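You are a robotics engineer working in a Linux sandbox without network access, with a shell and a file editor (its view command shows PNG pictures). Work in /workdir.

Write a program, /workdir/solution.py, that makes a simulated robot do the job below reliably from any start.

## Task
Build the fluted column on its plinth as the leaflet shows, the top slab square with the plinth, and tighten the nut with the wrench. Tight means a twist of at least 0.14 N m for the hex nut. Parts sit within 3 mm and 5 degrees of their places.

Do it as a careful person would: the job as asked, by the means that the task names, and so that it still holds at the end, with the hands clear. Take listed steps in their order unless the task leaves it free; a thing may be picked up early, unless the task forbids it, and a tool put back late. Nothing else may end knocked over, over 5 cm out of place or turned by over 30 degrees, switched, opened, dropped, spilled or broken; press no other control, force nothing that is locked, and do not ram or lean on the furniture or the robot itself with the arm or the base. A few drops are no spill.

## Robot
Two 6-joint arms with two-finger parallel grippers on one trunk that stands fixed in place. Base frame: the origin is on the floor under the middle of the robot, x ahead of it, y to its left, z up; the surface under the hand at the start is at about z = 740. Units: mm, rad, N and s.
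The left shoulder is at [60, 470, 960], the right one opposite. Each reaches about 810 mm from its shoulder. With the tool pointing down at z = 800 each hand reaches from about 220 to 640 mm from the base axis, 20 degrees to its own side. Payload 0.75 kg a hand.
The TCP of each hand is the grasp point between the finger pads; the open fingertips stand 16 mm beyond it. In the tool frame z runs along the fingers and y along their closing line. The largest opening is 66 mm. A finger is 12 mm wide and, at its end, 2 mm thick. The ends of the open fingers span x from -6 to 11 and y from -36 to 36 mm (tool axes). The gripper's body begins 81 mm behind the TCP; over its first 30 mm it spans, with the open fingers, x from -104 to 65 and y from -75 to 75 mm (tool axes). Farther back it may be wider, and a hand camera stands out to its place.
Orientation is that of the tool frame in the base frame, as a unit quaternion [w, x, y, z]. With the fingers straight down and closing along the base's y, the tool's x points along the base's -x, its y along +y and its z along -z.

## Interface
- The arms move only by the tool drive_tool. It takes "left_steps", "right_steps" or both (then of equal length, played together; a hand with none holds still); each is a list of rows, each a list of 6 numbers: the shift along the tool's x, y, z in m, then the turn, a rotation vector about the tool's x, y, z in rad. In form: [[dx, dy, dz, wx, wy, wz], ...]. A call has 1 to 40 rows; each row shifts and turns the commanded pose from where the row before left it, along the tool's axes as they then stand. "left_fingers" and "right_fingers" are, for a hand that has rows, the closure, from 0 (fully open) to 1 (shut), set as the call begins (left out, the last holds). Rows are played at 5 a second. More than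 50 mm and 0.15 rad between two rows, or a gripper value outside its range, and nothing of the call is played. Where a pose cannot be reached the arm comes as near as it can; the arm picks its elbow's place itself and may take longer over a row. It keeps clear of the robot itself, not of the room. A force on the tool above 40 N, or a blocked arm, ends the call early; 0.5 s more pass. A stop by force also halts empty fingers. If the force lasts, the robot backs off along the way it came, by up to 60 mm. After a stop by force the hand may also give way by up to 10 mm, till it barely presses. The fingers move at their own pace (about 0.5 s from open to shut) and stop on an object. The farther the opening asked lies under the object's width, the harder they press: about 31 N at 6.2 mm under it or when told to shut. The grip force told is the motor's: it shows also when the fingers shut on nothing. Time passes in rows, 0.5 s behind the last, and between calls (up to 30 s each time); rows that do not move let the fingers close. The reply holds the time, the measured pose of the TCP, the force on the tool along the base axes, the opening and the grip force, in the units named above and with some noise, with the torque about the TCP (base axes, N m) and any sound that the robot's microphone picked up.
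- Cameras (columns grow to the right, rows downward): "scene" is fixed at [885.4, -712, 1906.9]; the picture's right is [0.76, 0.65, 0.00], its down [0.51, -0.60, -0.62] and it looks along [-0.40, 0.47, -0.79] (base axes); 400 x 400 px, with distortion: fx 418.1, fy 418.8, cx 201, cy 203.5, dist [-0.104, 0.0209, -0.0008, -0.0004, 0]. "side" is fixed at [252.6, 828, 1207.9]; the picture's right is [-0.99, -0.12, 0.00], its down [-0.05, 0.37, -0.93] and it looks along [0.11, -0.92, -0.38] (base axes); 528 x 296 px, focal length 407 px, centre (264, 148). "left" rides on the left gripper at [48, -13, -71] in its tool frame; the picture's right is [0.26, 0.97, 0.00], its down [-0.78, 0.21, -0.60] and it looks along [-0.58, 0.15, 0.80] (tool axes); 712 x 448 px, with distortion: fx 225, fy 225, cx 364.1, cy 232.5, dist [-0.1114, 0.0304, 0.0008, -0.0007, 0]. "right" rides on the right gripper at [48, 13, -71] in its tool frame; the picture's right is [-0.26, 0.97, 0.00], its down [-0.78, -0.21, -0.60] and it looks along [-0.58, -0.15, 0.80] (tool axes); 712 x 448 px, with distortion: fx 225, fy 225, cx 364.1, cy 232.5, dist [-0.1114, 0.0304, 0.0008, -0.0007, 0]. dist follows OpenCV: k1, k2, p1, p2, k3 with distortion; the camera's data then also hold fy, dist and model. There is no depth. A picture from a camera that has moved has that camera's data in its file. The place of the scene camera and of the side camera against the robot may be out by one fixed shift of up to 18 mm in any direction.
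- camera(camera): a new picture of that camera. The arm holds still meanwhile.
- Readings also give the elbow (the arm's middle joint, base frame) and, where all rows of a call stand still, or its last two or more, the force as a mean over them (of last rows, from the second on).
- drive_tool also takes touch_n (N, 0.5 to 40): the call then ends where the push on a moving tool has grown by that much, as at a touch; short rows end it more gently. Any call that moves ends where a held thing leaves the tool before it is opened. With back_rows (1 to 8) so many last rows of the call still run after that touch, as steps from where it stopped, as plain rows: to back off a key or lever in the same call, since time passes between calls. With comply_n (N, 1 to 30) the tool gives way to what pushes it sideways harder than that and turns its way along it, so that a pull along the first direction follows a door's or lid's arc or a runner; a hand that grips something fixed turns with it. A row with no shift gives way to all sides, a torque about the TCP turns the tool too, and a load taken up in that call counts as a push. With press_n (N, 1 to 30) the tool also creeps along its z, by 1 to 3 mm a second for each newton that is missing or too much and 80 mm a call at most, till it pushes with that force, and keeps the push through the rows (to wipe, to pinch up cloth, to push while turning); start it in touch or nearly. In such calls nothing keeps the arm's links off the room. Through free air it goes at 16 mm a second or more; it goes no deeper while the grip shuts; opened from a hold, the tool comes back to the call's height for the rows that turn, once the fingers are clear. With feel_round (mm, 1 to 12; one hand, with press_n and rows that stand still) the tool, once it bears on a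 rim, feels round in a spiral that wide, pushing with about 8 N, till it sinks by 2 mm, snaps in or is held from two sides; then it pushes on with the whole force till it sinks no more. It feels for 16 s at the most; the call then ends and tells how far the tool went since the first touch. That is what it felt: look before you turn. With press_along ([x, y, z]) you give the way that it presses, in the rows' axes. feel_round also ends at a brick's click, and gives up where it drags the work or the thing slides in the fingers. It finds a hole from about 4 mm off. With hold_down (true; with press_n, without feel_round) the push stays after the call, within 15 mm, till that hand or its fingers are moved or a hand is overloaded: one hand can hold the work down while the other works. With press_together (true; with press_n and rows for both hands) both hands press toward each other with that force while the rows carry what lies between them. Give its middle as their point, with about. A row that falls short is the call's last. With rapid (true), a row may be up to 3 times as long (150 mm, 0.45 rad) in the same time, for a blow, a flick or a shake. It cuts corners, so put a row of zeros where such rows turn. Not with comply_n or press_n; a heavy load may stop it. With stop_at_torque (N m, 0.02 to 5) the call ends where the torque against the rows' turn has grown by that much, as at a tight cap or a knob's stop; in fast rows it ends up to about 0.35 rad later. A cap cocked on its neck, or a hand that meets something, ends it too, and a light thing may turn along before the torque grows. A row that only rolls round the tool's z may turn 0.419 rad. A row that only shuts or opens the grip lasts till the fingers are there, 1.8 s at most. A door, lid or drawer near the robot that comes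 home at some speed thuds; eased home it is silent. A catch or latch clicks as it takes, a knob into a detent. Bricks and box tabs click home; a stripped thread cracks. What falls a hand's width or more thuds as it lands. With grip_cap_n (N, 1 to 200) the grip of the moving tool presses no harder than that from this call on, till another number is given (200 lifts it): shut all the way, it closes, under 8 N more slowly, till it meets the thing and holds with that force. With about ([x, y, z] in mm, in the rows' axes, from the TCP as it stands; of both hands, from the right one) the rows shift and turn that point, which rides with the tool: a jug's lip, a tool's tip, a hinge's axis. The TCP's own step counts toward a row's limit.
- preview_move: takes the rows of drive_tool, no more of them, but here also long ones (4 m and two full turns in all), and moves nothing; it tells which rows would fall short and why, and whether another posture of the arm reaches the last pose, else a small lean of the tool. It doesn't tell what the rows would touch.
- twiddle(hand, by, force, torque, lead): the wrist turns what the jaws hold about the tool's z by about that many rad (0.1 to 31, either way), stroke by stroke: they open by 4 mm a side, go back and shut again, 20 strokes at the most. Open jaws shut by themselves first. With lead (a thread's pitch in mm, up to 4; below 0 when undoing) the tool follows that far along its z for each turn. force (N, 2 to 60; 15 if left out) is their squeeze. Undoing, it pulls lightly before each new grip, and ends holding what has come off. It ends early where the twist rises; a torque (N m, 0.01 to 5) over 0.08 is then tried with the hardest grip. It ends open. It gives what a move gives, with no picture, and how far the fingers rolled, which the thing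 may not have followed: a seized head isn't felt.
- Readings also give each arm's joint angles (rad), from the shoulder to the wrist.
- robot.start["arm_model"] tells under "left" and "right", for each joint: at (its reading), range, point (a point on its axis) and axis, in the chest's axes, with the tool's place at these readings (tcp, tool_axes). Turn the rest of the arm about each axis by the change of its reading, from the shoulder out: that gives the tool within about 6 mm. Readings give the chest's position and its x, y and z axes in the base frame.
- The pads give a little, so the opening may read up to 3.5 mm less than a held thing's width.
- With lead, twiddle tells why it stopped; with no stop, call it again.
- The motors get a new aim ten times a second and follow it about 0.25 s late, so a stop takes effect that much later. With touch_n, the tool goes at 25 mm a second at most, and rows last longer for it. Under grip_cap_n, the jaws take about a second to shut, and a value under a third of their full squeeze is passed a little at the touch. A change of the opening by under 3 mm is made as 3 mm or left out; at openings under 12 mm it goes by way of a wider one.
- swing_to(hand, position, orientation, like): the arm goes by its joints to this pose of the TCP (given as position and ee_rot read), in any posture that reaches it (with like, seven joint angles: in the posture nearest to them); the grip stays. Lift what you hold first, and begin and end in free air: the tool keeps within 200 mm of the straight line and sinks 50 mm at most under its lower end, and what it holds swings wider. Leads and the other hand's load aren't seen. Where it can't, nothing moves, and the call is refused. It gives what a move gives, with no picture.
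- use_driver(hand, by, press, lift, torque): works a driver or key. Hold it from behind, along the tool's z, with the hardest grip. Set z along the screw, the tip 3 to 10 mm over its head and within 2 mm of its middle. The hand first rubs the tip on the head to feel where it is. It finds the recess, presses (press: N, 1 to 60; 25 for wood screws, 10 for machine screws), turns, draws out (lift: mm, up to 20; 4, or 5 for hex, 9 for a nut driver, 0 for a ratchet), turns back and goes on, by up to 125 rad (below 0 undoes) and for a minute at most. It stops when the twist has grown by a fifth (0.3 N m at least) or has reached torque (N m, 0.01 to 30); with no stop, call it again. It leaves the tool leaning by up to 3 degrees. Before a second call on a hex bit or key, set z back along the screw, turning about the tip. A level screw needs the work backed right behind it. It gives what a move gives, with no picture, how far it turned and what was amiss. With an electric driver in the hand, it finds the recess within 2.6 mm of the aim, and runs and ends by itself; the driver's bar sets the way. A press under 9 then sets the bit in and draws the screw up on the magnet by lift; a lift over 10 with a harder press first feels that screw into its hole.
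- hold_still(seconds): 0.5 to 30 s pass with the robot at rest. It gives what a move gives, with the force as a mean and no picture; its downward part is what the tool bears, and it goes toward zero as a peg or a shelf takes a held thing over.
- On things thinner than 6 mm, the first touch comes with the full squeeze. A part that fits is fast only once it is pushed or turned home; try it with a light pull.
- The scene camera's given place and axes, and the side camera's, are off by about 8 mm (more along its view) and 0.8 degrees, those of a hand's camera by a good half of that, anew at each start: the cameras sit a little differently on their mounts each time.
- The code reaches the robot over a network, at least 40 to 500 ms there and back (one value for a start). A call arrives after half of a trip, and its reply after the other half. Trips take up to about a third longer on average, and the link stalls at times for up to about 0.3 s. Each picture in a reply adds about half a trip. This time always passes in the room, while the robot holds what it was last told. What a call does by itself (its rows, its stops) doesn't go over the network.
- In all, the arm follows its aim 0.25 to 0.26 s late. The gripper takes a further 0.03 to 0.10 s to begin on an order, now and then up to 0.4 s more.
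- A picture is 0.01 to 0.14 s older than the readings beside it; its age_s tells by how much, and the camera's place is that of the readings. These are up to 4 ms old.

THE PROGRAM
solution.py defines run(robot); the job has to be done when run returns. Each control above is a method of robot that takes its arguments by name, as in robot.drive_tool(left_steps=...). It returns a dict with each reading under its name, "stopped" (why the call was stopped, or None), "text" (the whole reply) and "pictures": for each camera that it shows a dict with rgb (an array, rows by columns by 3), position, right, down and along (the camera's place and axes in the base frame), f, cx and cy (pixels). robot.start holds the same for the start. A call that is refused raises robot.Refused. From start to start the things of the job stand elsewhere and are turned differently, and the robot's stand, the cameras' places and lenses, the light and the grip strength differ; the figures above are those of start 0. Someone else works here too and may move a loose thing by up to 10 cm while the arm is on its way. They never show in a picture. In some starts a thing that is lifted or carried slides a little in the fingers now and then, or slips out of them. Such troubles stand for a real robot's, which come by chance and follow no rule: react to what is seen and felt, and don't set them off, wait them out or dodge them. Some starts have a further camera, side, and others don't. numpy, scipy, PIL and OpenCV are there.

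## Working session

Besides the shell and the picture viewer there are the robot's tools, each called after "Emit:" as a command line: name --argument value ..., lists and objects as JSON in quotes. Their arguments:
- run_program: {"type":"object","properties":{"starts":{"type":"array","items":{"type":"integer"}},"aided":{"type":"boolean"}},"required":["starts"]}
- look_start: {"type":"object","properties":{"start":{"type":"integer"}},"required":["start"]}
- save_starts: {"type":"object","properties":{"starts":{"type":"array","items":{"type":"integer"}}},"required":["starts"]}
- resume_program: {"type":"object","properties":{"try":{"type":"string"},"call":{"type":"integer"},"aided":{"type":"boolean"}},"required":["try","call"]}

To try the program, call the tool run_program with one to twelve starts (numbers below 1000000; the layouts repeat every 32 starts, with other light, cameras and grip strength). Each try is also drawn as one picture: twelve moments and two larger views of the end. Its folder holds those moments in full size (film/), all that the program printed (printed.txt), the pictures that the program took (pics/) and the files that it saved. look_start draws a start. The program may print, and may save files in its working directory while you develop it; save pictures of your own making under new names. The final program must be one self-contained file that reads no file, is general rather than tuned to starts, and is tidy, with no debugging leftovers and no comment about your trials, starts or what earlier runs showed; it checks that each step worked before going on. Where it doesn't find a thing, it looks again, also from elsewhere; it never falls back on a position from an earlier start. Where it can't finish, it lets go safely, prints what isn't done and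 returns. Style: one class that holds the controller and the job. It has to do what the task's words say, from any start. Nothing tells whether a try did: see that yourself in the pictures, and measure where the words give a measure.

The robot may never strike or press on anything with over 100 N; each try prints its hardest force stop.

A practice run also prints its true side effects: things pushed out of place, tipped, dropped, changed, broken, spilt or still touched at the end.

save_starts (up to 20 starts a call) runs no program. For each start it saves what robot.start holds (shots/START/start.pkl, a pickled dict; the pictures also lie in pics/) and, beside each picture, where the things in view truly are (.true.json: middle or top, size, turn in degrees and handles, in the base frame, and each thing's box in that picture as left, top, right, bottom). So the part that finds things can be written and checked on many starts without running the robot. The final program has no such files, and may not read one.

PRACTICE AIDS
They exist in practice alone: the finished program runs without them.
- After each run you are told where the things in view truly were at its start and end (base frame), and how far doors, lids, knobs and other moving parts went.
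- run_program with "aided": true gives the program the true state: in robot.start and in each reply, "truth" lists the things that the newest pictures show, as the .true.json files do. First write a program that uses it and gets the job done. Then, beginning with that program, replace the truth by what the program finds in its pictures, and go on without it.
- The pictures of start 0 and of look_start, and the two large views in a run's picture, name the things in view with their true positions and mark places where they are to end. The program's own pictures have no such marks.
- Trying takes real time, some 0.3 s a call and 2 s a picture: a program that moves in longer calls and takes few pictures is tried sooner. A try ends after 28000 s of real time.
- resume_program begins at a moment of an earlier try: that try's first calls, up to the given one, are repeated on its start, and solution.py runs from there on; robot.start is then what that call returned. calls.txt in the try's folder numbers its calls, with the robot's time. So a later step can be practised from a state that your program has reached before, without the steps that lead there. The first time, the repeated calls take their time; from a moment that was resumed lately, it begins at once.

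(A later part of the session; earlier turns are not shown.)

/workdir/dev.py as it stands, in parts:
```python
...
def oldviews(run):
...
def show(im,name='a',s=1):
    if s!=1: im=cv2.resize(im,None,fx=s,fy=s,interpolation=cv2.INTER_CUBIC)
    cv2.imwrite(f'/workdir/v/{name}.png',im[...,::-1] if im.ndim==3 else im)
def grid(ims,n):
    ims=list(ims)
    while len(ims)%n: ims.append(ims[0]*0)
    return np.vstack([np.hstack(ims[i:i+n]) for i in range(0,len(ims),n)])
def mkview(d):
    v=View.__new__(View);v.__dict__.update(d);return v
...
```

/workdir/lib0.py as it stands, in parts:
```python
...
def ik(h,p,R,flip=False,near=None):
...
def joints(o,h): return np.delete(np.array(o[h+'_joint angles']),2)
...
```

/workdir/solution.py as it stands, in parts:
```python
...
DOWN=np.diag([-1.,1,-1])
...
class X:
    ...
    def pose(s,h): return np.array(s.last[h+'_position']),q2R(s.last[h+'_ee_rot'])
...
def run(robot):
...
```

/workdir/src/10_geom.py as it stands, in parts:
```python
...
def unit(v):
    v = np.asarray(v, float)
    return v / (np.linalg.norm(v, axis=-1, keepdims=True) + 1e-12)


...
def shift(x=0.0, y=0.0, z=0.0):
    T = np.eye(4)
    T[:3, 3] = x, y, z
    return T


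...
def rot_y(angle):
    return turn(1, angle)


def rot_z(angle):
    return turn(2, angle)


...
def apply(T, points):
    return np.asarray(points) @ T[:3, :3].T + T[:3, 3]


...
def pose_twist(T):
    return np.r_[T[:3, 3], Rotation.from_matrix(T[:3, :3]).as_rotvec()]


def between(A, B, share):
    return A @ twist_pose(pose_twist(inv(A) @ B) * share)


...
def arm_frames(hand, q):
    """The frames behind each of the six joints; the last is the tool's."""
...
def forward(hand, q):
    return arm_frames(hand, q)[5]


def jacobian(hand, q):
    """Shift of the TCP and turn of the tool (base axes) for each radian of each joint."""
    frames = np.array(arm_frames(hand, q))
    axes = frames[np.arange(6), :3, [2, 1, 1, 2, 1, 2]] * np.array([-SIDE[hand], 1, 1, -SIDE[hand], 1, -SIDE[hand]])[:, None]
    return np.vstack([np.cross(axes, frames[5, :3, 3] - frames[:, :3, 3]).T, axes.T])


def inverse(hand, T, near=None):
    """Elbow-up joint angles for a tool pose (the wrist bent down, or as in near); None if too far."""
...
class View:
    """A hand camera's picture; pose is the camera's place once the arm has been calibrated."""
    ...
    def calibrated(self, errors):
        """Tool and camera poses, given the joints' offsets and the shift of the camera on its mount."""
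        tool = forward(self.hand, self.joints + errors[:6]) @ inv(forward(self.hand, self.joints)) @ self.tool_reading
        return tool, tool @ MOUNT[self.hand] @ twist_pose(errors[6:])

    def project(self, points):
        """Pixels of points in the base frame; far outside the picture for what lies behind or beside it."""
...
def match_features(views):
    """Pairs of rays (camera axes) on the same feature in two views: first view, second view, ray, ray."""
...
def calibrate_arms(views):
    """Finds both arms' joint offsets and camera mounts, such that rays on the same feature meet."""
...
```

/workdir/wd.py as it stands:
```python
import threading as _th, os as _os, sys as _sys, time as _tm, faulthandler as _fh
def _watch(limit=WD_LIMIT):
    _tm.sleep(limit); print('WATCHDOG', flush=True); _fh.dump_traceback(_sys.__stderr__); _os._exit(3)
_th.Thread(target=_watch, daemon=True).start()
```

View /workdir/v/a.png

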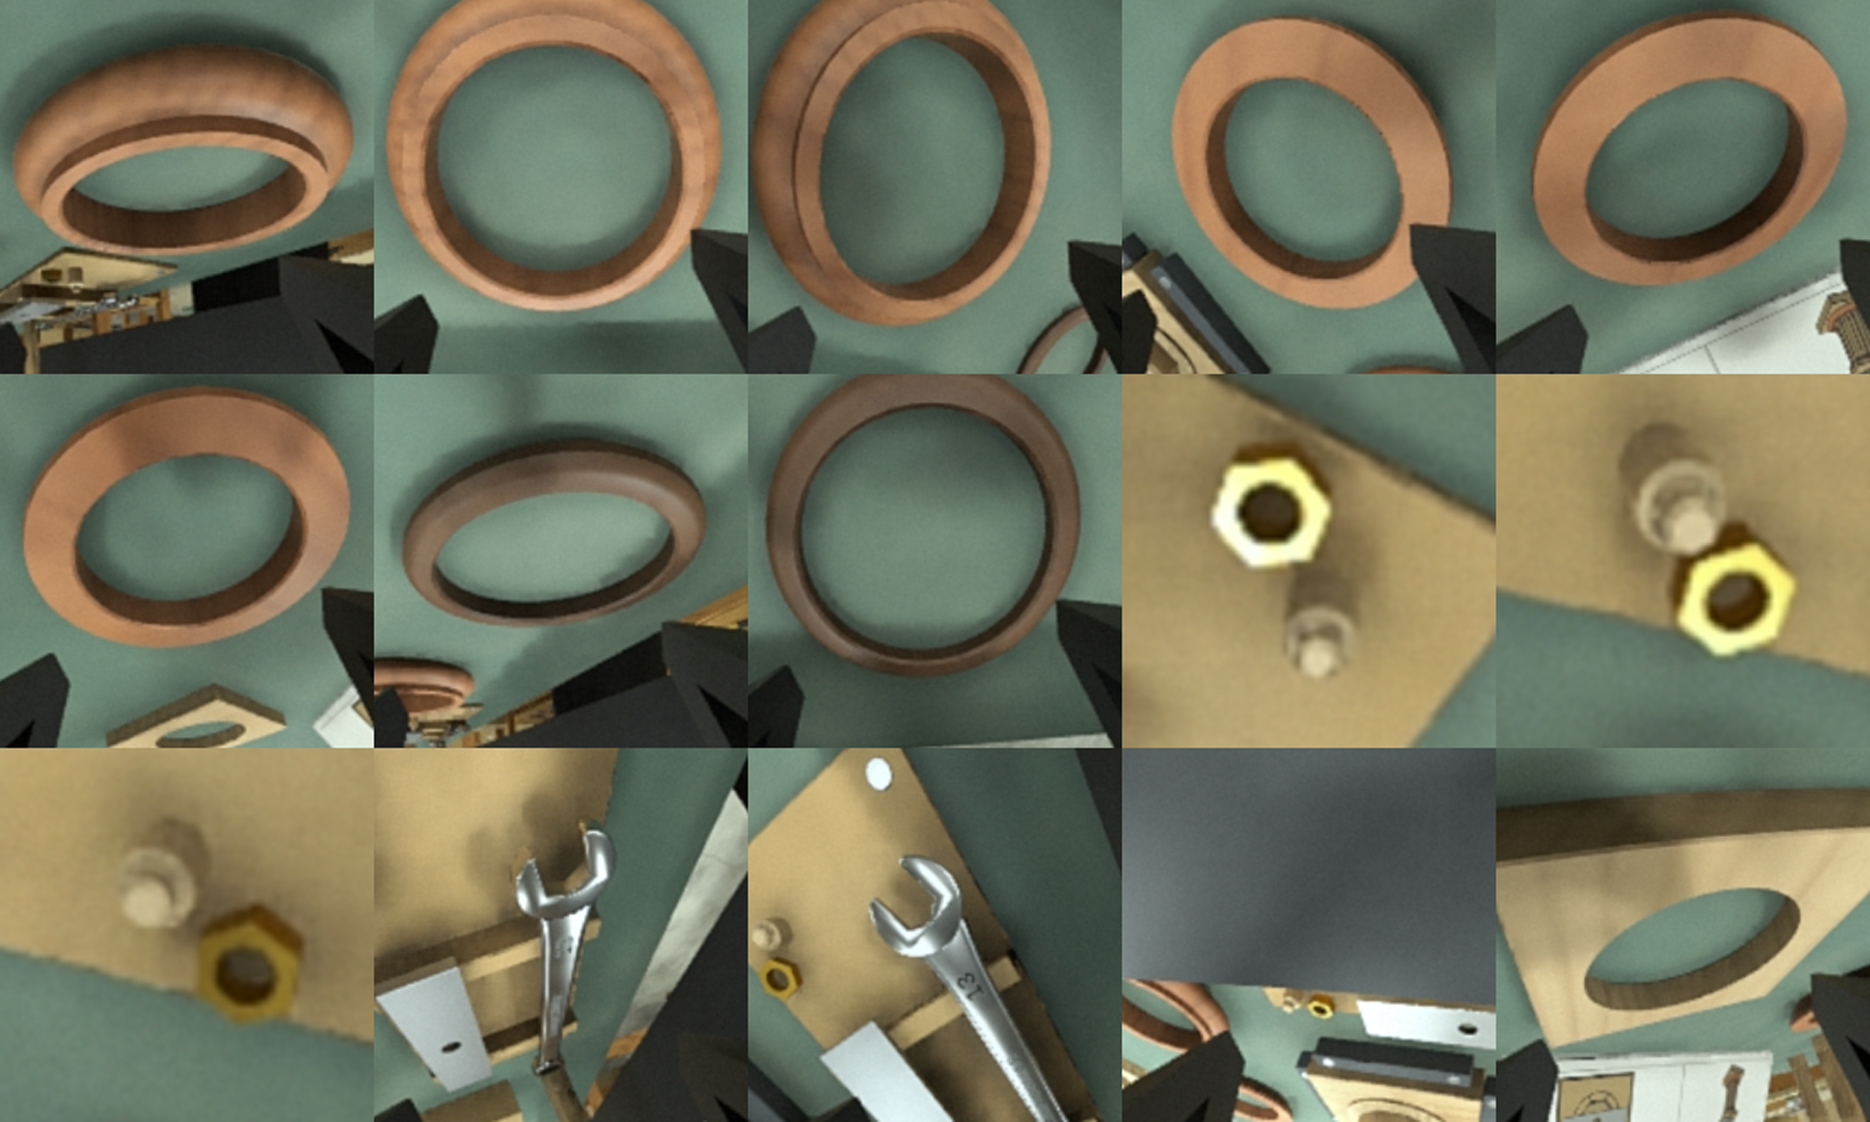

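```bash
cd /workdir
cat > t4.py <<'E'
from dev import *
import lib0
for run in['runs/005_start0','runs/005_start13','runs/006_start0']:
  log=pickle.load(open(run+'/log.pkl','rb'))
  for H in SIDE:
    D=[];prev=None
    for i,(tag,o,a) in enumerate(log):
        if tag=='mark' or (run[7]=='6' and H=='left' and i>=125): break
        if tag=='move' and a[0]==H:
            h,p,R=a;q=lib0.joints(o,h);qc=lib0.ik(h,p,R,near=q)
            if prev is not None:
                F=arm_frames(h,q);S=SHOULDER[h];r=lambda P:np.hypot(*(P[:2]-S[:2]))/1000
                D.append(np.r_[np.degrees(q-qc),np.degrees(qc-prev),r(F[4][:3,3])+0.4*np.sin(q[1]+.2)*.3])
            prev=qc
    D=np.array(D);s=''
    for j in range(6):
        up=D[:,6+j]>3;dn=D[:,6+j]<-3
        s+=' | %5.2f %.2f %5.2f %.2f'%(D[up,j].mean(),D[up,j].std(),D[dn,j].mean(),D[dn,j].std())
    up=D[:,7]>3;dn=D[:,7]<-3
    f=lambda m:(np.polyfit(D[m,12],D[m,1],1),np.std(D[m,1]-np.polyval(np.polyfit(D[m,12],D[m,1],1),D[m,12])).round(2))
    print(run[5:],H[0],s);print('      j2',f(up),f(dn))
E
python3 t4.py
```

```text
005_start0 l  | -0.17 0.17 -0.13 0.25 | -0.55 0.35  1.24 0.46 | -0.40 0.21  0.33 0.56 |  0.11 0.39  0.53 0.35 | -0.22 0.27  0.48 0.31 | -0.41 0.23  0.06 0.28
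      j2 (array([ 3.2 , -2.32]), np.float64(0.2)) (array([ 3.97, -0.35]), np.float64(0.12))
005_start0 r  | -0.20 0.13 -0.03 0.21 | -0.74 0.30  1.18 0.40 | -0.52 0.28  0.50 0.45 | -0.15 0.25  0.27 0.24 | -0.04 0.32  0.41 0.22 | -0.50 0.21  0.23 0.23
      j2 (array([ 3.09, -2.24]), np.float64(0.17)) (array([ 4.03, -0.32]), np.float64(0.13))
005_start13 l  | -0.26 0.18  0.07 0.26 | -0.55 0.48  1.23 0.49 | -0.51 0.27  0.55 0.94 | -0.06 0.23  0.39 0.26 | -0.21 0.47  0.36 0.38 | -0.50 0.18  0.13 0.27
      j2 (array([ 1.66, -1.47]), np.float64(0.46)) (array([ 3.73, -0.26]), np.float64(0.25))
005_start13 r  | -0.10 0.19 -0.14 0.37 | -0.71 0.34  1.03 0.35 | -0.27 0.33  0.52 0.58 | -0.01 0.27  0.32 0.24 | -0.17 0.41  0.29 0.41 | -0.61 0.43  0.17 0.18
      j2 (array([ 1.53, -1.45]), np.float64(0.32)) (array([ 2.83, -0.02]), np.float64(0.23))
006_start0 l  |  0.06 0.22 -0.22 0.18 | -0.49 0.02  0.92 0.42 | -0.25 0.10  0.38 0.31 |  0.09 0.52  0.05 0.36 | -0.10 0.21  0.31 0.29 | -0.28 0.39  0.25 0.41
      j2 (array([ 1.22, -1.24]), np.float64(0.0)) (array([2.57, 0.16]), np.float64(0.1))
006_start0 r  | -0.09 0.17  0.03 0.23 | -0.70 0.27  1.37 0.45 | -0.52 0.21  0.45 0.33 | -0.27 0.40  0.07 0.36 | -0.01 0.18  0.50 0.25 | -0.20 0.36  0.39 0.40
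      j2 (array([ 1.48, -1.48]), np.float64(0.22)) (array([ 3.8 , -0.21]), np.float64(0.23))
```

```bash
cd /workdir; cat > src/20_plan.py <<'E'


# ---------------------------------------------------------------- room for the arms

def solid(pose, half, rounding=0.0, wall=None):
    """An obstacle: a box with rounded upright edges; with wall, only a shell that thick about its sides."""
    return Record(pose=pose, half=np.array(half, float), rounding=rounding, wall=wall)


def hand_balls(hand, width):
    """Balls (x, y, z, radius in tool axes) that cover the gripper at this opening; the fingers' come first."""
    finger = [(x, s * (width / 2 + y), z, r) for s in (-1, 1) for x, y, z, r in FINGER_BALLS]
    return np.array(finger + [(x, y * SIDE[hand], z, r) for x, y, z, r in BODY_BALLS], float)


def batch_frames(hand, Q):
    """Elbow, wrist and tool axes for many sets of joint angles."""
    def turns(axis, angles):
        R = np.zeros((len(angles), 3, 3))
        i, j = (axis + 1) % 3, (axis + 2) % 3
        R[:, axis, axis] = 1
        R[:, i, i] = R[:, j, j] = np.cos(angles)
        R[:, j, i] = np.sin(angles)
        R[:, i, j] = -R[:, j, i]
        return R

    s = SIDE[hand]
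    upper = turns(2, -s * Q[:, 0]) @ turns(1, Q[:, 1])
    elbow = SHOULDER[hand] + upper @ [ELBOW_OFFSET, 0, UPPER_ARM]
    fore = upper @ turns(1, Q[:, 2])
    wrist = elbow + FOREARM * fore[:, :, 2]
    return elbow, wrist, fore @ turns(2, -s * Q[:, 3]) @ turns(1, Q[:, 4]) @ turns(2, -s * Q[:, 5])


ARM_SHARES = np.array([0.0, 0.2, 0.35, 0.5, 0.62, 0.74, 0.87, 1.0])
ARM_RADII = np.array([45.0, 35, 35, 38, 42, 42, 42, 42])


def body_points(hand, Q, balls):
    """Centres (one set for each row of Q) and radii of the balls on the tool and along the forearm."""
    elbow, wrist, R = batch_frames(hand, np.atleast_2d(Q))
    tool = wrist[:, None] + (balls[:, :3] + [0, 0, HAND]) @ R.transpose(0, 2, 1)
    arm = elbow[:, None] + (wrist - elbow)[:, None] * ARM_SHARES[:, None]
    return np.concatenate([tool, arm], 1), np.r_[balls[:, 3], ARM_RADII]


def distance_to(thing, points):
    local = np.abs((points - thing.pose[:3, 3]) @ thing.pose[:3, :3])
    dx, dy = local[..., 0] - thing.half[0] + thing.rounding, local[..., 1] - thing.half[1] + thing.rounding
    side = np.hypot(np.maximum(dx, 0), np.maximum(dy, 0)) + np.minimum(np.maximum(dx, dy), 0) - thing.rounding
    if thing.wall is not None:
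        side = np.abs(side + thing.wall / 2) - thing.wall / 2
    dz = local[..., 2] - thing.half[2]
    return np.hypot(np.maximum(side, 0), np.maximum(dz, 0)) + np.minimum(np.maximum(side, dz), 0)


class Room:
    """What one arm, with its load, has to keep clear of."""

    def __init__(self, hand, balls, solids, other_arm=None):
        self.hand, self.balls, self.solids, self.other_arm = hand, balls, solids, other_arm
        self.own_base = solid(shift(*SHOULDER[hand] - [0, 0, 60]), (75, 75, 110), 75)

    def clearance(self, Q, far=60.0):
        """The least distance to anything, at most far, for each set of joint angles."""
        points, radii = body_points(self.hand, Q, self.balls)
        least = np.full(points.shape[:2], far) + radii
        low, high = points.min((0, 1)) - far - radii.max(), points.max((0, 1)) + far + radii.max()
        for thing in self.solids + [self.own_base]:
            reach = np.abs(thing.pose[:3, :3]) @ thing.half
            if (thing.pose[:3, 3] - reach < high).all() and (thing.pose[:3, 3] + reach > low).all():
                np.minimum(least, distance_to(thing, points), out=least)
        if self.other_arm is not None:
            for centre, radius in zip(*self.other_arm):
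                if (centre - radius < high).all() and (centre + radius > low).all():
                    np.minimum(least, np.linalg.norm(points - centre, axis=2) - radius, out=least)
        return (least - radii).min(1)

    def line_is_free(self, a, b, margin):
        count = int(np.abs(b - a) @ JOINT_LEVERS / 14) + 2
        Q = a + (b - a) * np.linspace(0, 1, count)[:, None]
        return (Q[:, 2] - Q[:, 1] < MOST_FOLDED).all() and all(
            self.clearance(Q[k::4], margin + 1).min() >= margin for k in range(min(4, count)))

    def path(self, start, goal, rng, margin=22.0):
        """Waypoints from start to goal that keep the margin, or as much as the ends have; None if none is found."""
        margin = min(margin, self.clearance(np.array([start, goal])).min() - 1.0)
        if self.line_is_free(start, goal, margin):
            return [start, goal]
        trees = [[(start, None)], [(goal, None)]]
        low = np.maximum(np.minimum(start, goal) - [0.4, 0.8, 0.7, 0.7, 0.7, 0.5], JOINT_LOW + 0.1)
        high = np.minimum(np.maximum(start, goal) + [0.4, 0.2, 0.4, 0.7, 0.7, 0.5], JOINT_HIGH - 0.1)
        low[2], low[4] = max(low[2], 0.45), max(low[4], min(start[4], goal[4], 0.3))

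        def grow(tree, target, stride):
            parent = int(np.argmin([np.abs(q - target) @ JOINT_LEVERS for q, _ in tree]))
            q = tree[parent][0]
            step = q + (target - q) * min(1.0, stride / (np.abs(target - q) @ JOINT_LEVERS + 1e-6))
            if not self.line_is_free(q, step, margin):
                return False
            tree.append((step, parent))
            return True

        for attempt in range(500):
            tree, other = trees[attempt % 2], trees[1 - attempt % 2]
            if grow(tree, rng.uniform(low, high), rng.choice([80, 250, 600])) and grow(other, tree[-1][0], 1e6):
                halves = []
                for branch in trees:
                    node, half = len(branch) - 1, []
                    while node is not None:
                        half.append(branch[node][0])
                        node = branch[node][1]
                    halves.append(half)
                return self.shorten(halves[0][::-1] + halves[1][1:], rng, margin)
        return None

    def shorten(self, path, rng, margin):
        for _ in range(25):
            k = 0
            while k < len(path) - 2:
                if self.line_is_free(path[k], path[k + 2], margin):
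                    del path[k + 1]
                else:
                    k += 1
            if len(path) == 2:
                break
            k = rng.integers(1, len(path) - 1)
            share = rng.uniform(0.2, 0.8)
            moved = path[k] + (path[k - 1] * share + path[k + 1] * (1 - share) - path[k]) * rng.uniform(0.1, 0.6, 6)
            if self.line_is_free(path[k - 1], moved, margin) and self.line_is_free(moved, path[k + 1], margin):
                path[k] = moved
        return path


JOINT_LEVERS = np.array([600.0, 550, 400, 220, 250, 110])
MOST_FOLDED = 3.3


def workable(q, margin=0.06):
    """Whether the arm can stand so: within its ranges, not stretched out, not folded up, the wrist not straight."""
    return (q is not None and (q > JOINT_LOW + margin).all() and (q < JOINT_HIGH - margin).all()
            and q[2] > 0.42 and q[2] - q[1] < MOST_FOLDED - 0.1 and abs(q[4]) > 0.15)


def follow(hand, poses, near=None):
    """Joint angles along these poses without a jump of the wrist; None if the arm cannot follow."""
    path = []
    for T in poses:
        q = inverse(hand, T, near)
        if not workable(q) or (path and np.abs(q - near).max() > 0.7):
            return None
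        path.append(q)
        near = q
    return np.array(path)


def straight(A, B, step=10.0):
    length, angle = gap(A, B)
    return [between(A, B, share) for share in np.linspace(0, 1, int(max(length / step, angle / 0.1)) + 2)]
E
cat > src/15_hand.py <<'E'


# ---------------------------------------------------------------- the gripper's shape

FINGER_BALLS = [(0, 3, 10, 8), (0, 5, -5, 11), (0, 9, -25, 17), (0, 13, -48, 25), (0, 15, -70, 32)]
BODY_BALLS = [(x, y, -105, 34) for x in (-80, -40, 0, 40) for y in (-50, 0, 50)] + [(0, 0, -150, 50), (48, -13, -75, 20)]
E
cat > src/50_ctrl.py <<'E'


# ---------------------------------------------------------------- the controller and the job

class Trouble(Exception):
    """A step that did not work out."""


OPEN = 66.0
STILL = [0.0] * 6
SMALLEST_STEP = deg([0.10, 0.06, 0.14, 0.3, 0.25, 0.3])
LANDING_SPREAD = deg([0.06, 0.04, 0.08, 0.18, 0.15, 0.15])


class ColumnBuilder:
    """Moves the two arms, looks through their cameras and builds the column."""

    def __init__(self, robot):
        self.robot = robot
        self.reply = robot.start
        self.rng = np.random.default_rng(0)
        self.errors = {hand: np.zeros(12) for hand in SIDE}
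        self.command = {hand: self.read_joints(hand) for hand in SIDE}
        self.closure = {hand: 0.0 for hand in SIDE}
        self.lag = {hand: np.zeros((2, 6)) for hand in SIDE}
        self.rising = {hand: np.zeros(6, bool) for hand in SIDE}
        self.held = {hand: None for hand in SIDE}
        self.things = []

    # ------------------------------------------------------------ readings

    def read_joints(self, hand):
        """The motors' angles, from the joint readings and the finer reading of the tool's pose."""
        q = np.delete(np.array(self.reply[hand + "_joint angles"], float), 2)
        w, x, y, z = self.reply[hand + "_ee_rot"]
        T = forward(hand, q)
        miss = np.r_[self.reply[hand + "_position"] - T[:3, 3],
                     (Rotation.from_quat([x, y, z, w]) * Rotation.from_matrix(T[:3, :3].T)).as_rotvec()]
        weight = np.array([10, 10, 10, 1500, 1500, 1500.0])
        J = jacobian(hand, q) * weight[:, None]
        return q + np.linalg.solve(J.T @ J + 1200.0 ** 2 * np.eye(6), J.T @ (miss * weight))

    def joints(self, hand):
        return self.read_joints(hand) + self.errors[hand][:6]

    def tool(self, hand):
        return forward(hand, self.joints(hand))

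    def width(self, hand):
        return float(self.reply[hand + "_width"])

    # ------------------------------------------------------------ motion

    def rest_error(self, hand, q, rising):
        """Where a joint comes to rest against its command, after rising or falling to q."""
        lever = 0.42 * np.sin(q[1] + 0.196) + 0.3 * np.sin(q[1] + q[2])
        down = deg([0.12, 3.7 * lever - 0.25, 0.4, 0.25, 0.35, 0.28]) + self.lag[hand][0]
        up = deg([-0.14, 1.7 * lever - 1.5, -0.4, -0.2, -0.15, -0.3]) + self.lag[hand][1]
        return np.where(rising, up, down)

    def rows_through(self, hand, commands):
        """Rows of drive_tool from the present command through these commands, split where they are too long."""
        rows, last = [], self.command[hand]
        for q in commands:
            length, angle = gap(forward(hand, last), forward(hand, q))
            count = int(max(length / 46, angle / 0.14, np.abs(q - last).max() / 0.3)) + 1
            poses = [forward(hand, last + (q - last) * k / count) for k in range(count + 1)]
            rows += [(pose_twist(inv(A) @ B) / [1000, 1000, 1000, 1, 1, 1]).tolist() for A, B in zip(poses, poses[1:])]
            last = q
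        return rows

    def fell_short(self, reply):
        return any("out of reach" in key for key in reply)

    def play(self, hand, commands, rest=0, **options):
        """Plays commanded joint angles; False if the arm was stopped or fell short."""
        rows = self.rows_through(hand, commands) + [STILL] * rest
        for first in range(0, len(rows), 40):
            self.reply = self.robot.drive_tool(**{hand + "_steps": rows[first:first + 40]}, **options)
            if self.reply["stopped"] or self.fell_short(self.reply):
                self.command[hand] = self.read_joints(hand)
                return False
        if len(commands):
            self.command[hand] = commands[-1]
        return True

    def commands_for(self, hand, path):
        """Commands under which the joints, with their friction, pass through these true angles."""
        commands, last, command = [], self.joints(hand), self.command[hand]
        rising, moved = self.rising[hand].copy(), np.zeros(6, bool)
        for q in path:
            going = np.abs(q - last) > np.where(moved & (rising == (q > last)), 1e-9, SMALLEST_STEP / 2)
            rising, moved, last = np.where(going, q > last, rising), moved | going, np.where(going, q, last)
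            command = np.where(going, q - self.errors[hand][:6] - self.rest_error(hand, q, rising), command)
            commands.append(np.clip(command, JOINT_LOW + 0.01, JOINT_HIGH - 0.01))
        return commands, rising, moved

    def track(self, hand, path, rest=0, learn=True, **options):
        """Moves through true joint angles, one a row, and learns how far the joints lag."""
        commands, rising, moved = self.commands_for(hand, path)
        self.rising[hand] = rising
        if not self.play(hand, commands, rest, **options):
            return False
        if learn:
            miss = np.clip(self.joints(hand) - path[-1], -deg(0.8), deg(0.8))
            self.lag[hand][rising.astype(int), np.arange(6)] += 0.7 * miss * moved
        return True

    def timed(self, hand, waypoints, room):
        """Joint angles a row apart along the waypoints: slow at each corner and where room is scarce."""
        path = []
        for a, b in zip(waypoints, waypoints[1:]):
            shares = np.linspace(0, 1, int(np.abs(b - a) @ JOINT_LEVERS / 8) + 3)
            Q = a + (b - a) * shares[:, None]
            points = body_points(hand, Q, room.balls)[0]
            stride = np.linalg.norm(np.diff(points, axis=0), axis=2).max(1)
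            along = np.cumsum(stride) - stride / 2
            R = batch_frames(hand, Q)[2]
            angle = np.linalg.norm(np.diff(R, axis=0), axis=(1, 2)) / np.sqrt(2)
            speed = np.minimum(np.clip(room.clearance(Q)[1:] * 1.1, 12, 44), 5 + 3.2 * np.sqrt(np.minimum(along, stride.sum() - along)))
            clock = np.r_[0, np.cumsum(np.maximum(stride / speed, angle / 0.13) + 1e-6)]
            path += [a + (b - a) * share for share in np.interp(np.linspace(0, clock[-1], int(clock[-1]) + 2)[1:], clock, shares)]
        return path

    def travel(self, hand, goal, room=None, rest=0, margin=22.0, **options):
        """Goes to these true joint angles by a way that is clear of everything known."""
        room = room or self.room(hand)
        for attempt in range(4):
            waypoints = room.path(self.joints(hand), goal, self.rng, margin * (1 - 0.2 * attempt))
            if waypoints is not None and self.track(hand, self.timed(hand, waypoints, room), rest, **options):
                return
        raise Trouble(f"the {hand} arm found no way")

    def slide(self, hand, T, speed=8.0, rest=0, **options):
        """Moves the tool straight to a pose, speed mm a row; False if it was stopped on the way."""
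        start = self.tool(hand)
        length, angle = gap(start, T)
        count = int(max(length / speed, angle / (0.012 * speed))) + 1
        shares = np.linspace(0, 1, count + 1)[1:]
        if count > 2:
            shares = np.r_[shares[:-1], 1 - 0.35 / count, 1]
        path, near = [], self.joints(hand)
        for share in shares:
            near = inverse(hand, between(start, T, share), near)
            if near is None:
                raise Trouble(f"the {hand} arm cannot reach that far")
            path.append(near)
        return self.track(hand, path, rest, **options)

    def settle(self, hand, T, point=(0, 0, 0), within=0.6, lean=deg(0.8), tries=8, upright=1.0):
        """Nudges single joints until a point on the tool is within so many mm of its place under pose T."""
        weight = np.r_[np.array([1, 1, upright]) / within, [0.5 / lean] * 3]
        for attempt in range(tries + 1):
            q = self.joints(hand)
            now = forward(hand, q)
            miss = np.r_[apply(T, point) - apply(now, point), Rotation.from_matrix(T[:3, :3] @ now[:3, :3].T).as_rotvec()]
            off = np.linalg.norm(miss[:3] * weight[:3])
            if (off < 1 and np.linalg.norm(miss[3:]) < lean) or attempt == tries:
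                return off * within
            J = jacobian(hand, q)
            J[:3] += np.cross(J[3:].T, now[:3, :3] @ np.array(point, float)).T
            J, miss = J * weight[:, None], miss * weight
            choices = []
            for chosen in map(np.array, itertools.product([False, True], repeat=6)):
                if chosen.any():
                    part = J[:, chosen]
                    step = np.zeros(6)
                    step[chosen] = np.linalg.solve(part.T @ part + 1000 * np.eye(chosen.sum()), part.T @ miss)
                    step = np.where(chosen, np.sign(step) * np.maximum(np.abs(step), SMALLEST_STEP), 0)
                    choices.append((((miss - J @ step) ** 2).sum() + ((J * LANDING_SPREAD * chosen) ** 2).sum(), step))
            self.track(hand, [q + min(choices, key=lambda choice: choice[0])[1]], rest=1)

    def fingers(self, hand, width, rest=1, **options):
        """Opens or shuts the fingers to this width; 0 grips."""
        self.closure[hand] = float(np.clip(1 - width / OPEN, 0, 1))
        self.play(hand, [], rest, **{hand + "_fingers": self.closure[hand]}, **options)

    def anchor(self, hand, q):
        """Swings through free air to these motor angles, which makes the command known exactly."""
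        T = forward(hand, q)
        x, y, z, w = Rotation.from_matrix(T[:3, :3]).as_quat()
        self.reply = self.robot.swing_to(hand=hand, position=T[:3, 3].tolist(), orientation=[w, x, y, z],
                                         like=np.insert(q, 2, 0.0).tolist())
        self.command[hand] = q
E
cat > build.py <<'E'
import glob,sys
def source(): return ''.join(open(f).read() for f in sorted(glob.glob('/workdir/src/[1-9]*.py')))
if __name__=='__main__':
    # build.py final | build.py devmain.py [limit]
    if sys.argv[1]=='final': s=source()
    else: s='WD_LIMIT=%s\n'%(sys.argv[2] if len(sys.argv)>2 else 1500)+"import os\nos.environ['OPENBLAS_NUM_THREADS']='1'\n"+open('wd.py').read()+source()+open('devlog.py').read()+open(sys.argv[1]).read()
    compile(s,'solution.py','exec');open('solution.py','w').write(s);print(len(s.splitlines()),'lines')
E
sed -i "s|^for _f in sorted.*|import build;open('/workdir/v/_all.py','w').write(build.source());exec(compile(build.source(),'/workdir/v/_all.py','exec'))|" dev.py
cat > devlog.py <<'E'

import pickle,time,traceback
np.set_printoptions(precision=2,suppress=True,linewidth=170)
E
cat > x7.py <<'E'
def run(robot):
    b=ColumnBuilder(robot);out=[]
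    b.errors=EEE
    S=[solid(shift(450,0,700),(600,900,45)),solid(shift(-50,0,790),(245,700,50)),solid(shift(415,-10,845),(5,5,105),5),solid(shift(415,-10,765),(78,78,25)),solid(shift(697,-270,873)@rot_z(deg(-7)),(100,210,135)),solid(shift(400,235,755),(130,70,20)),solid(shift(260,40,755),(60,110,12))]
    S+=[solid(shift(*t['centre']),(16,16,82),16) for t in robot.start['truth'] if t['name']=='fluted stave']
    def room(h):
        P,r=body_points(OTHER[h],b.joints(OTHER[h]),hand_balls(OTHER[h],66))
        return Room(h,hand_balls(h,b.width(h)),S,(P[0],r))
    b.room=room
    def pic(h,tag):
        o=robot.camera(camera=h);v=View(h,o['pictures'][h],b.read_joints(h),b.width(h));v.tool,v.pose=v.calibrated(b.errors[h]);v.tag=tag;v.other=b.tool(OTHER[h]);v.owidth=b.width(OTHER[h]);out.append(v.__dict__)
        print(tag,'tool diff',pose_twist(inv(b.tool(h))@v.tool)*[1,1,1,57,57,57])
    try:
        for h,s in SIDE.items():
            b.slide(h,shift(z=1070-b.tool(h)[2,3])@b.tool(h),25)
            q=inverse(h,shift(300,330*s,1100)@DOWN);t=b.reply['t'];b.anchor(h,q);print('anchor',b.reply['t']-t,np.degrees(b.read_joints(h)-q),[k for k in b.reply if k not in robot.start])
            b.anchor(h,q);print('again',b.reply['t']-t,np.degrees(b.read_joints(h)-q))
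        print(robot.preview_move(left_steps=[[0,0,0.05,0,0,0]]));print(robot.preview_move(left_steps=[[0,0,0.05,0,0,0],[0.12,0.1,0.05,0,0,0],[0.12,0.1,0.05,0,0,0]]))
        rng=np.random.default_rng(1)
        def views(h,tag,target,dist,n,tilt=(0,75)):
            got=[];R0=room(h)
            for it in range(1500):
                R=rot_z(rng.uniform(0,6.3))@rot_y(deg(rng.uniform(*tilt)))@rot_z(rng.uniform(-3.14,3.14))@DOWN
                T=shift(*target)@R@shift(*-(np.array([48,-13*SIDE[h],-71])+dist*unit([-0.3,0.1*SIDE[h],0.96])))
                q=inverse(h,T)
                if workable(q) and abs(q[3])<2 and q[2]<2.4 and R0.clearance(q)[0]>18: got.append((q,T))
            sel=got[:1]
            for _ in range(min(n,len(got))-1): sel.append(max(got,key=lambda a:min(np.linalg.norm(a[1][:3,2]-c[1][:3,2]) for c in sel)))
            sel.sort(key=lambda a:a[0][5])
            for q,T in sel:
                t=b.reply['t'];b.travel(h,q,rest=2);print('travel %.1f'%(b.reply['t']-t),np.degrees(b.joints(h)-q),b.tool(h)[:3,3]-T[:3,3])
                t=b.reply['t'];e=b.settle(h,T);print('  settle %.1f s %.2f'%(b.reply['t']-t,e));pic(h,tag)
        views('left','top',(342,331,885),112,4,(0,90));views('left','stave',(342,331,815),150,3,(45,90));views('left','top2',(394,120,885),112,3,(0,90));views('left','foot',(342,331,755),130,2,(30,90));views('left','span',(235,105,759),150,1,(0,50))
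        R0=rot_z(deg(80))@rot_y(deg(-40))@DOWN
        b.travel('left',inverse('left',shift(345,95,1030)@rot_z(deg(-80))@rot_y(deg(-30))@DOWN),rest=2)
        q=inverse('right',shift(380,-140,870)@R0)
        for w,angs in((66,np.linspace(-2.7,2.7,8)),(13,np.linspace(2.3,-2.3,4))):
            b.fingers('right',w)
            for a in angs:
                q[5]=a;b.travel('right',q,rest=2);pic('left','grip')
        for w in(0,13,25,40,66):
            b.fingers('right',w,3);print(w,b.width('right'));pic('right','fing')
            b.fingers('left',w,3);pic('left','fing')
    except Exception: traceback.print_exc()
    pickle.dump(out,open('views.pkl','wb'))
E
python3 - <<'E'
import pickle
E=pickle.load(open('runs/005_start0/E.pkl','rb'))
s=open('x7.py').read().replace('EEE',"{h:np.array(e) for h,e in %r.items()}"%{h:e.tolist() for h,e in E.items()});open('x7.py','w').write(s)
E
python3 build.py x7.py 800
```

```text
660 lines
```

Emit:
run_program --starts '[0]' --aided true

```text
start 0: the program ran to its end; ended at 244 s after 123 calls; force stops 0; side effects: none; picture: runs/007_start0/film.png
truly, at the start (base frame, mm): fluted stave middle [342.0, 331.0, 821.0], turned -73.0 degrees; fluted stave middle [689.0, 142.0, 821.0], turned -128.0 degrees; fluted stave middle [610.0, 189.0, 821.0], turned -12.0 degrees; fluted stave middle [578.0, 0.0, 821.0], turned -69.0 degrees; fluted stave middle [394.0, 120.0, 821.0], turned 58.0 degrees; fluted stave middle [589.0, 57.0, 821.0], turned -12.0 degrees; fluted stave middle [524.0, 129.0, 821.0], turned 25.0 degrees; fluted stave middle [222.0, 185.0, 821.0], turned -141.0 degrees; base ring middle [310.0, -182.0, 750.0], turned 168.0 degrees; thin neck ring middle [266.0, -355.0, 745.0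], turned -161.0 degrees; flared ring middle [471.0, -191.0, 748.0], turned -154.0 degrees; square top slab middle [460.0, -406.0, 747.0], turned 33.0 degrees; steel strap middle [285.0, 40.0, 759.0], turned -90.0 degrees; hex nut middle [296.0, -43.0, 748.0], turned -85.0 degrees; spanner middle [235.0, 40.0, 759.0], turned -90.0 degrees; column plinth middle [415.0, -10.0, 845.0], turned -90.0 degrees
truly, at the end (base frame, mm): fluted stave middle [342.0, 331.0, 821.0], turned -73.0 degrees; fluted stave middle [689.0, 142.0, 821.0], turned -128.0 degrees; fluted stave middle [610.0, 189.0, 821.0], turned -12.0 degrees; fluted stave middle [578.0, 0.0, 821.0], turned -69.0 degrees; fluted stave middle [394.0, 120.0, 821.0], turned 58.0 degrees; fluted stave middle [589.0, 57.0, 821.0], turned -12.0 degrees; fluted stave middle [524.0, 129.0, 821.0], turned 25.0 degrees; fluted stave middle [222.0, 185.0, 821.0], turned -141.0 degrees; base ring middle [310.0, -182.0, 750.0], turned 168.0 degrees; thin neck ring middle [266.0, -355.0, 745.0], turned -161.0 degrees; flared ring middle [471.0, -191.0, 748.0], turned -154.0 degrees; square top slab middle [460.0, -406.0, 747.0], turned 33.0 degrees; steel strap middle [285.0, 40.0, 759.0], turned -90.0 degrees; hex nut middle [296.0, -43.0, 748.0], turned -85.0 degrees; column plinth middle [415.0, -10.0, 845.0], turned -90.0 degrees; spanner middle [235.0, 40.0, 759.0], turned -90.0 degrees
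7 -0.03 -0.03 -0.04]
travel 8.7 [-0.13 -0.34  0.3  -0.07 -0.34 -0.15] [-0.1   0.87  0.43]
  settle 1.2 s 0.17
stave tool diff [-0.58  0.99 -0.27 -0.06 -0.   -0.07]
travel 8.9 [ 0.09 -0.26  0.46 -0.2  -0.17  0.02] [-0.91  0.84  0.47]
  settle 2.5 s 0.38
stave tool diff [ 0.17 -0.23 -0.99 -0.05  0.01 -0.11]
travel 8.1 [-0.2   0.41 -0.25  0.29 -0.12 -0.6 ] [ 1.8   1.41 -1.81]
  settle 6.1 s 0.49
stave tool diff [-0.3   0.63  1.07 -0.02  0.05  0.05]
travel 14.5 [ 0.26 -0.42  0.28 -0.21  0.17 -0.3 ] [-2.77 -0.56  2.02]
  settle 2.4 s 0.32
top2 tool diff [ 0.28  0.47 -0.39 -0.05  0.05 -0.08]
travel 5.5 [ 0.18  0.19  0.49 -0.12 -0.07  0.09] [-3.31  0.98 -4.6 ]
  settle 9.8 s 0.18
top2 tool diff [-0.18  0.84  0.34 -0.04  0.03 -0.05]
travel 6.5 [ 0.16  0.06 -0.43  0.06  0.32  0.61] [ 0.17 -1.95  2.09]
  settle 7.2 s 0.44
top2 tool diff [-0.74  0.27  0.45 -0.11  0.   -0.11]
travel 11.7 [-0.22 -0.04 -0.37 -0.52 -0.06 -0.33] [ 1.8  2.6 -0.2]
  settle 2.4 s 0.54
foot tool diff [-0.4   0.85  0.33 -0.13 -0.02 -0.08]
travel 7.8 [-0.11 -0.29  0.09  0.33 -0.02 -0.24] [1.29 0.33 1.47]
  settle 1.2 s 0.27
foot tool diff [ 0.19 -0.36  0.74 -0.01 -0.   -0.18]
travel 13.4 [ 0.18 -0.4   0.54 -0.49 -0.56  0.46] [0.2  0.18 0.34]
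  settle 1.2 s 0.41
span tool diff [ 0.32  0.33 -0.65  0.   -0.02 -0.12]
grip tool diff [-0.75  0.24 -0.17 -0.07 -0.01 -0.07]
grip tool diff [-0.65  0.24 -0.01 -0.05  0.01 -0.05]
grip tool diff [-0.71  0.59  0.05 -0.07 -0.05 -0.07]
grip tool diff [-0.68  0.62  0.04 -0.07  0.   -0.1 ]
grip tool diff [-0.77  0.43  0.2  -0.04 -0.02 -0.08]
grip tool diff [-0.74  0.49  0.14 -0.06  0.   -0.11]
grip tool diff [-0.88  0.61 -0.04 -0.07 -0.04 -0.13]
grip tool diff [-0.75  0.52 -0.05 -0.05 -0.02 -0.14]
grip tool diff [-0.51  0.71  0.09 -0.11 -0.01 -0.13]
grip tool diff [-0.6   0.67  0.08 -0.1  -0.   -0.08]
grip tool diff [-0.78  0.62 -0.12 -0.09 -0.03 -0.1 ]
grip tool diff [-0.63  0.35  0.05 -0.04  0.   -0.1 ]
0 0.0
fing tool diff [-0.28  0.31  0.39 -0.05 -0.12 -0.09]
fing tool diff [-0.63  0.23  0.18 -0.03  0.02 -0.08]
13 12.9
fing tool diff [-0.25  0.25  0.4   0.   -0.06 -0.11]
fing tool diff [-0.69  0.49  0.27 -0.06  0.01 -0.06]
25 25.2
fing tool diff [-0.35  0.19  0.44  0.   -0.09 -0.03]
fing tool diff [-0.78  0.4   0.24 -0.11 -0.01 -0.05]
40 40.0
fing tool diff [-0.15  0.4   0.29 -0.   -0.08 -0.11]
fing tool diff [-0.48  0.34 -0.09 -0.1  -0.   -0.02]
66 65.9
fing tool diff [-0.17  0.42  0.23  0.05 -0.02 -0.07]
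fing tool diff [-0.53  0.31 -0.04 -0.05  0.01 -0.08]
```

```bash
cd /workdir; head -n 32 runs/007_start0/printed.txt | cut -c1-600
```

```text
anchor 1.7000000000000002 [ 0.27  1.61 -0.19 -0.08  0.14  0.16] []
again 2.7 [ 0.21  1.58 -0.06 -0.06  0.16  0.07]
anchor 1.5999999999999996 [ 0.28  1.62 -0.27  0.02  0.1   0.6 ] []
again 2.5999999999999996 [ 0.19  1.49 -0.   -0.03  0.05  0.5 ]
{'stopped': None, 'text': 'every row is in reach', 'every row is in reach': '', 'truth': [{'name': 'fluted stave', 'centre': [342.0, 331.0, 821.0], 'size': [13.0, 32.0, 162.0], 'yaw': -73.0, 'tilt': 0, 'foot_top_z': [740.0, 902.0]}, {'name': 'fluted stave', 'centre': [689.0, 142.0, 821.0], 'size': [13.0, 32.0, 162.0], 'yaw': -128.0, 'tilt': 0, 'foot_top_z': [740.0, 902.0]}, {'name': 'fluted stave', 'centre': [610.0, 189.0, 821.0], 'size': [13.0, 32.0, 162.0], 'yaw': -12.0, 'tilt': 0, 'foot_top_z': [740.0, 902.0]}, {'name': 'fluted stave', 'centre': [578.0, 0.0, 821.0], 'size': [13.0, 32.0, 162
{'stopped': None, 'text': "left hand would fall short: row 3 (row 3: the arm would meet the robot's body; short by 68.0 mm and 0.0 rad; no clear posture reaches the last pose from here)", 'left hand would fall short': "row 3 (row 3: the arm would meet the robot's body; short by 68.0 mm and 0.0 rad; no clear posture reaches the last pose from here)", 'truth': [{'name': 'fluted stave', 'centre': [342.0, 331.0, 821.0], 'size': [13.0, 32.0, 162.0], 'yaw': -73.0, 'tilt': 0, 'foot_top_z': [740.0, 902.0]}, {'name': 'fluted stave', 'centre': [689.0, 142.0, 821.0], 'size': [13.0, 32.0, 162.0], 'yaw': -
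travel 8.1 [-0.05  0.88 -0.04  0.05  0.03 -0.14] [-0.5   0.68 -4.83]
  settle 4.8 s 0.41
top tool diff [-0.03  0.16 -0.92  0.01 -0.04 -0.08]
travel 11.2 [-0.05  0.33  0.16 -0.15 -0.41 -0.19] [-1.12  0.2  -2.99]
  settle 1.2 s 0.48
top tool diff [ 0.37 -0.24  0.55  0.03 -0.06  0.05]
travel 5.2 [ 0.18  0.13 -0.04 -0.29  0.06 -0.07] [-0.49 -0.12 -0.83]
  settle 2.4 s 0.35
top tool diff [ 0.72 -0.6  -0.44  0.08 -0.04 -0.04]
travel 7.1 [ 0.04  0.12  0.15  0.23  0.1  -0.05] [-1.22  1.19 -1.33]
  settle 3.7 s 0.58
top tool diff [-0.74 -0.2  -0.17 -0.03 -0.03 -0.04]
travel 8.7 [-0.13 -0.34  0.3  -0.07 -0.34 -0.15] [-0.1   0.87  0.43]
  settle 1.2 s 0.17
stave tool diff [-0.58  0.99 -0.27 -0.06 -0.   -0.07]
travel 8.9 [ 0.09 -0.26  0.46 -0.2  -0.17  0.02] [-0.91  0.84  0.47]
  settle 2.5 s 0.38
stave tool diff [ 0.17 -0.23 -0.99 -0.05  0.01 -0.11]
travel 8.1 [-0.2   0.41 -0.25  0.29 -0.12 -0.6 ] [ 1.8   1.41 -1.81]
  settle 6.1 s 0.49
stave tool diff [-0.3   0.63  1.07 -0.02  0.05  0.05]
travel 14.5 [ 0.26 -0.42  0.28 -0.21  0.17 -0.3 ] [-2.77 -0.56  2.02]
  settle 2.4 s 0.32
top2 tool diff [ 0.28  0.47 -0.39 -0.05  0.05 -0.08]
travel 5.5 [ 0.18  0.19  0.49 -0.12 -0.07  0.09] [-3.31  0.98 -4.6 ]
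  settle 9.8 s 0.18
```

```bash
cd /workdir
cat > t5.py <<'E'
from dev import *
import lib0
log=pickle.load(open('runs/006_start0/log.pkl','rb'))
V=oldviews('runs/006_start0');L=[]
for t,o,a in log:
    if t!='pic': last=o
    else: L.append(last)
b=ColumnBuilder.__new__(ColumnBuilder)
for v,o in zip(V,L):
    b.reply=o;v.q=b.read_joints(v.hand);v.T=forward(v.hand,v.q)
for i in(0,1,2,3,9,10,11,20,34,35,36,37): v=V[i];print(v.hand,v.tool_reading[:3,3]-v.T[:3,3],np.degrees(Rotation.from_matrix(v.tool_reading[:3,:3]@v.T[:3,:3].T).as_rotvec()),v.T[:3,3]-L[i][v.hand+'_position'])
S=V[:43];m=match_features(S);globals()['match_features']=lambda v:m
import dev;dev.match_features=lambda v:m
E,n=calibrate_arms(S);print(n,E['right'][6:9],E['left'][6:9])
for v in V: v.tool_reading=v.T
E,n=calibrate_arms(S);print(n,E['right'][6:9],E['left'][6:9])
W=[mkview(d) for d in pickle.load(open('runs/007_start0/views.pkl','rb'))]
print([(i,v.tag) for i,v in enumerate(W)])
def crop(v,p,r=110):
    u=v.project(np.array(p,float));u=np.clip(u,r,[712-r,448-r]).astype(int);return cv2.resize(v.rgb[u[1]-r:u[1]+r,u[0]-r:u[0]+r],(440,440),interpolation=2)
show(grid([crop(v,(342,331,875),65) for v in W[:4]]+[crop(v,(342,331,820),135) for v in W[4:7]]+[crop(v,(394,120,875),65) for v in W[7:10]]+[crop(v,(342,331,760),50) for v in W[10:12]],4),'a')
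show(grid([crop(v,apply(v.other,[0,0,-70]),130) for v in W if v.tag=='grip'],4),'b')
E
python3 t5.py
```

```text
right [-0.49  0.11 -0.29] [0.06 0.   0.07] [-0.02  0.03 -0.04]
right [-0.51  0.01 -0.23] [ 0.07 -0.08  0.08] [-0.05 -0.    0.01]
right [-0.07  0.41 -0.11] [ 0.07 -0.04  0.07] [-0.02 -0.05  0.01]
right [-0.4   0.38 -0.31] [ 0.04 -0.    0.04] [ 0.01 -0.02  0.01]
right [-0.56  0.17 -0.14] [0.02 0.   0.13] [0.07 0.03 0.04]
right [-0.45  0.46 -0.46] [-0.01 -0.06  0.09] [-0.   -0.04  0.02]
right [-0.4   0.4  -0.22] [ 0.1  -0.05  0.02] [-0.01 -0.04 -0.02]
right [-0.19  0.41 -0.58] [ 0.07 -0.07  0.02] [ 0.01  0.01 -0.07]
left [ 0.41 -0.74 -0.  ] [ 0.02 -0.03  0.05] [ 0.04 -0.05  0.08]
left [ 0.5  -0.59  0.39] [ 0.02 -0.04  0.17] [ 0.04 -0.    0.04]
left [ 0.5  -0.55  0.35] [ 0.06 -0.08  0.03] [ 0.05 -0.01  0.07]
left [ 0.53 -0.62  0.08] [ 0.03 -0.08  0.16] [-0.07  0.02 -0.1 ]
4994 [ 2.09 -0.78  5.2 ] [-4.63 -3.86  8.57]
5016 [ 2.14 -0.65  4.95] [-4.63 -4.32  9.5 ]
[(0, 'top'), (1, 'top'), (2, 'top'), (3, 'top'), (4, 'stave'), (5, 'stave'), (6, 'stave'), (7, 'top2'), (8, 'top2'), (9, 'top2'), (10, 'foot'), (11, 'foot'), (12, 'span'), (13, 'grip'), (14, 'grip'), (15, 'grip'), (16, 'grip'), (17, 'grip'), (18, 'grip'), (19, 'grip'), (20, 'grip'), (21, 'grip'), (22, 'grip'), (23, 'grip'), (24, 'grip'), (25, 'fing'), (26, 'fing'), (27, 'fing'), (28, 'fing'), (29, 'fing'), (30, 'fing'), (31, 'fing'), (32, 'fing'), (33, 'fing'), (34, 'fing')]
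```

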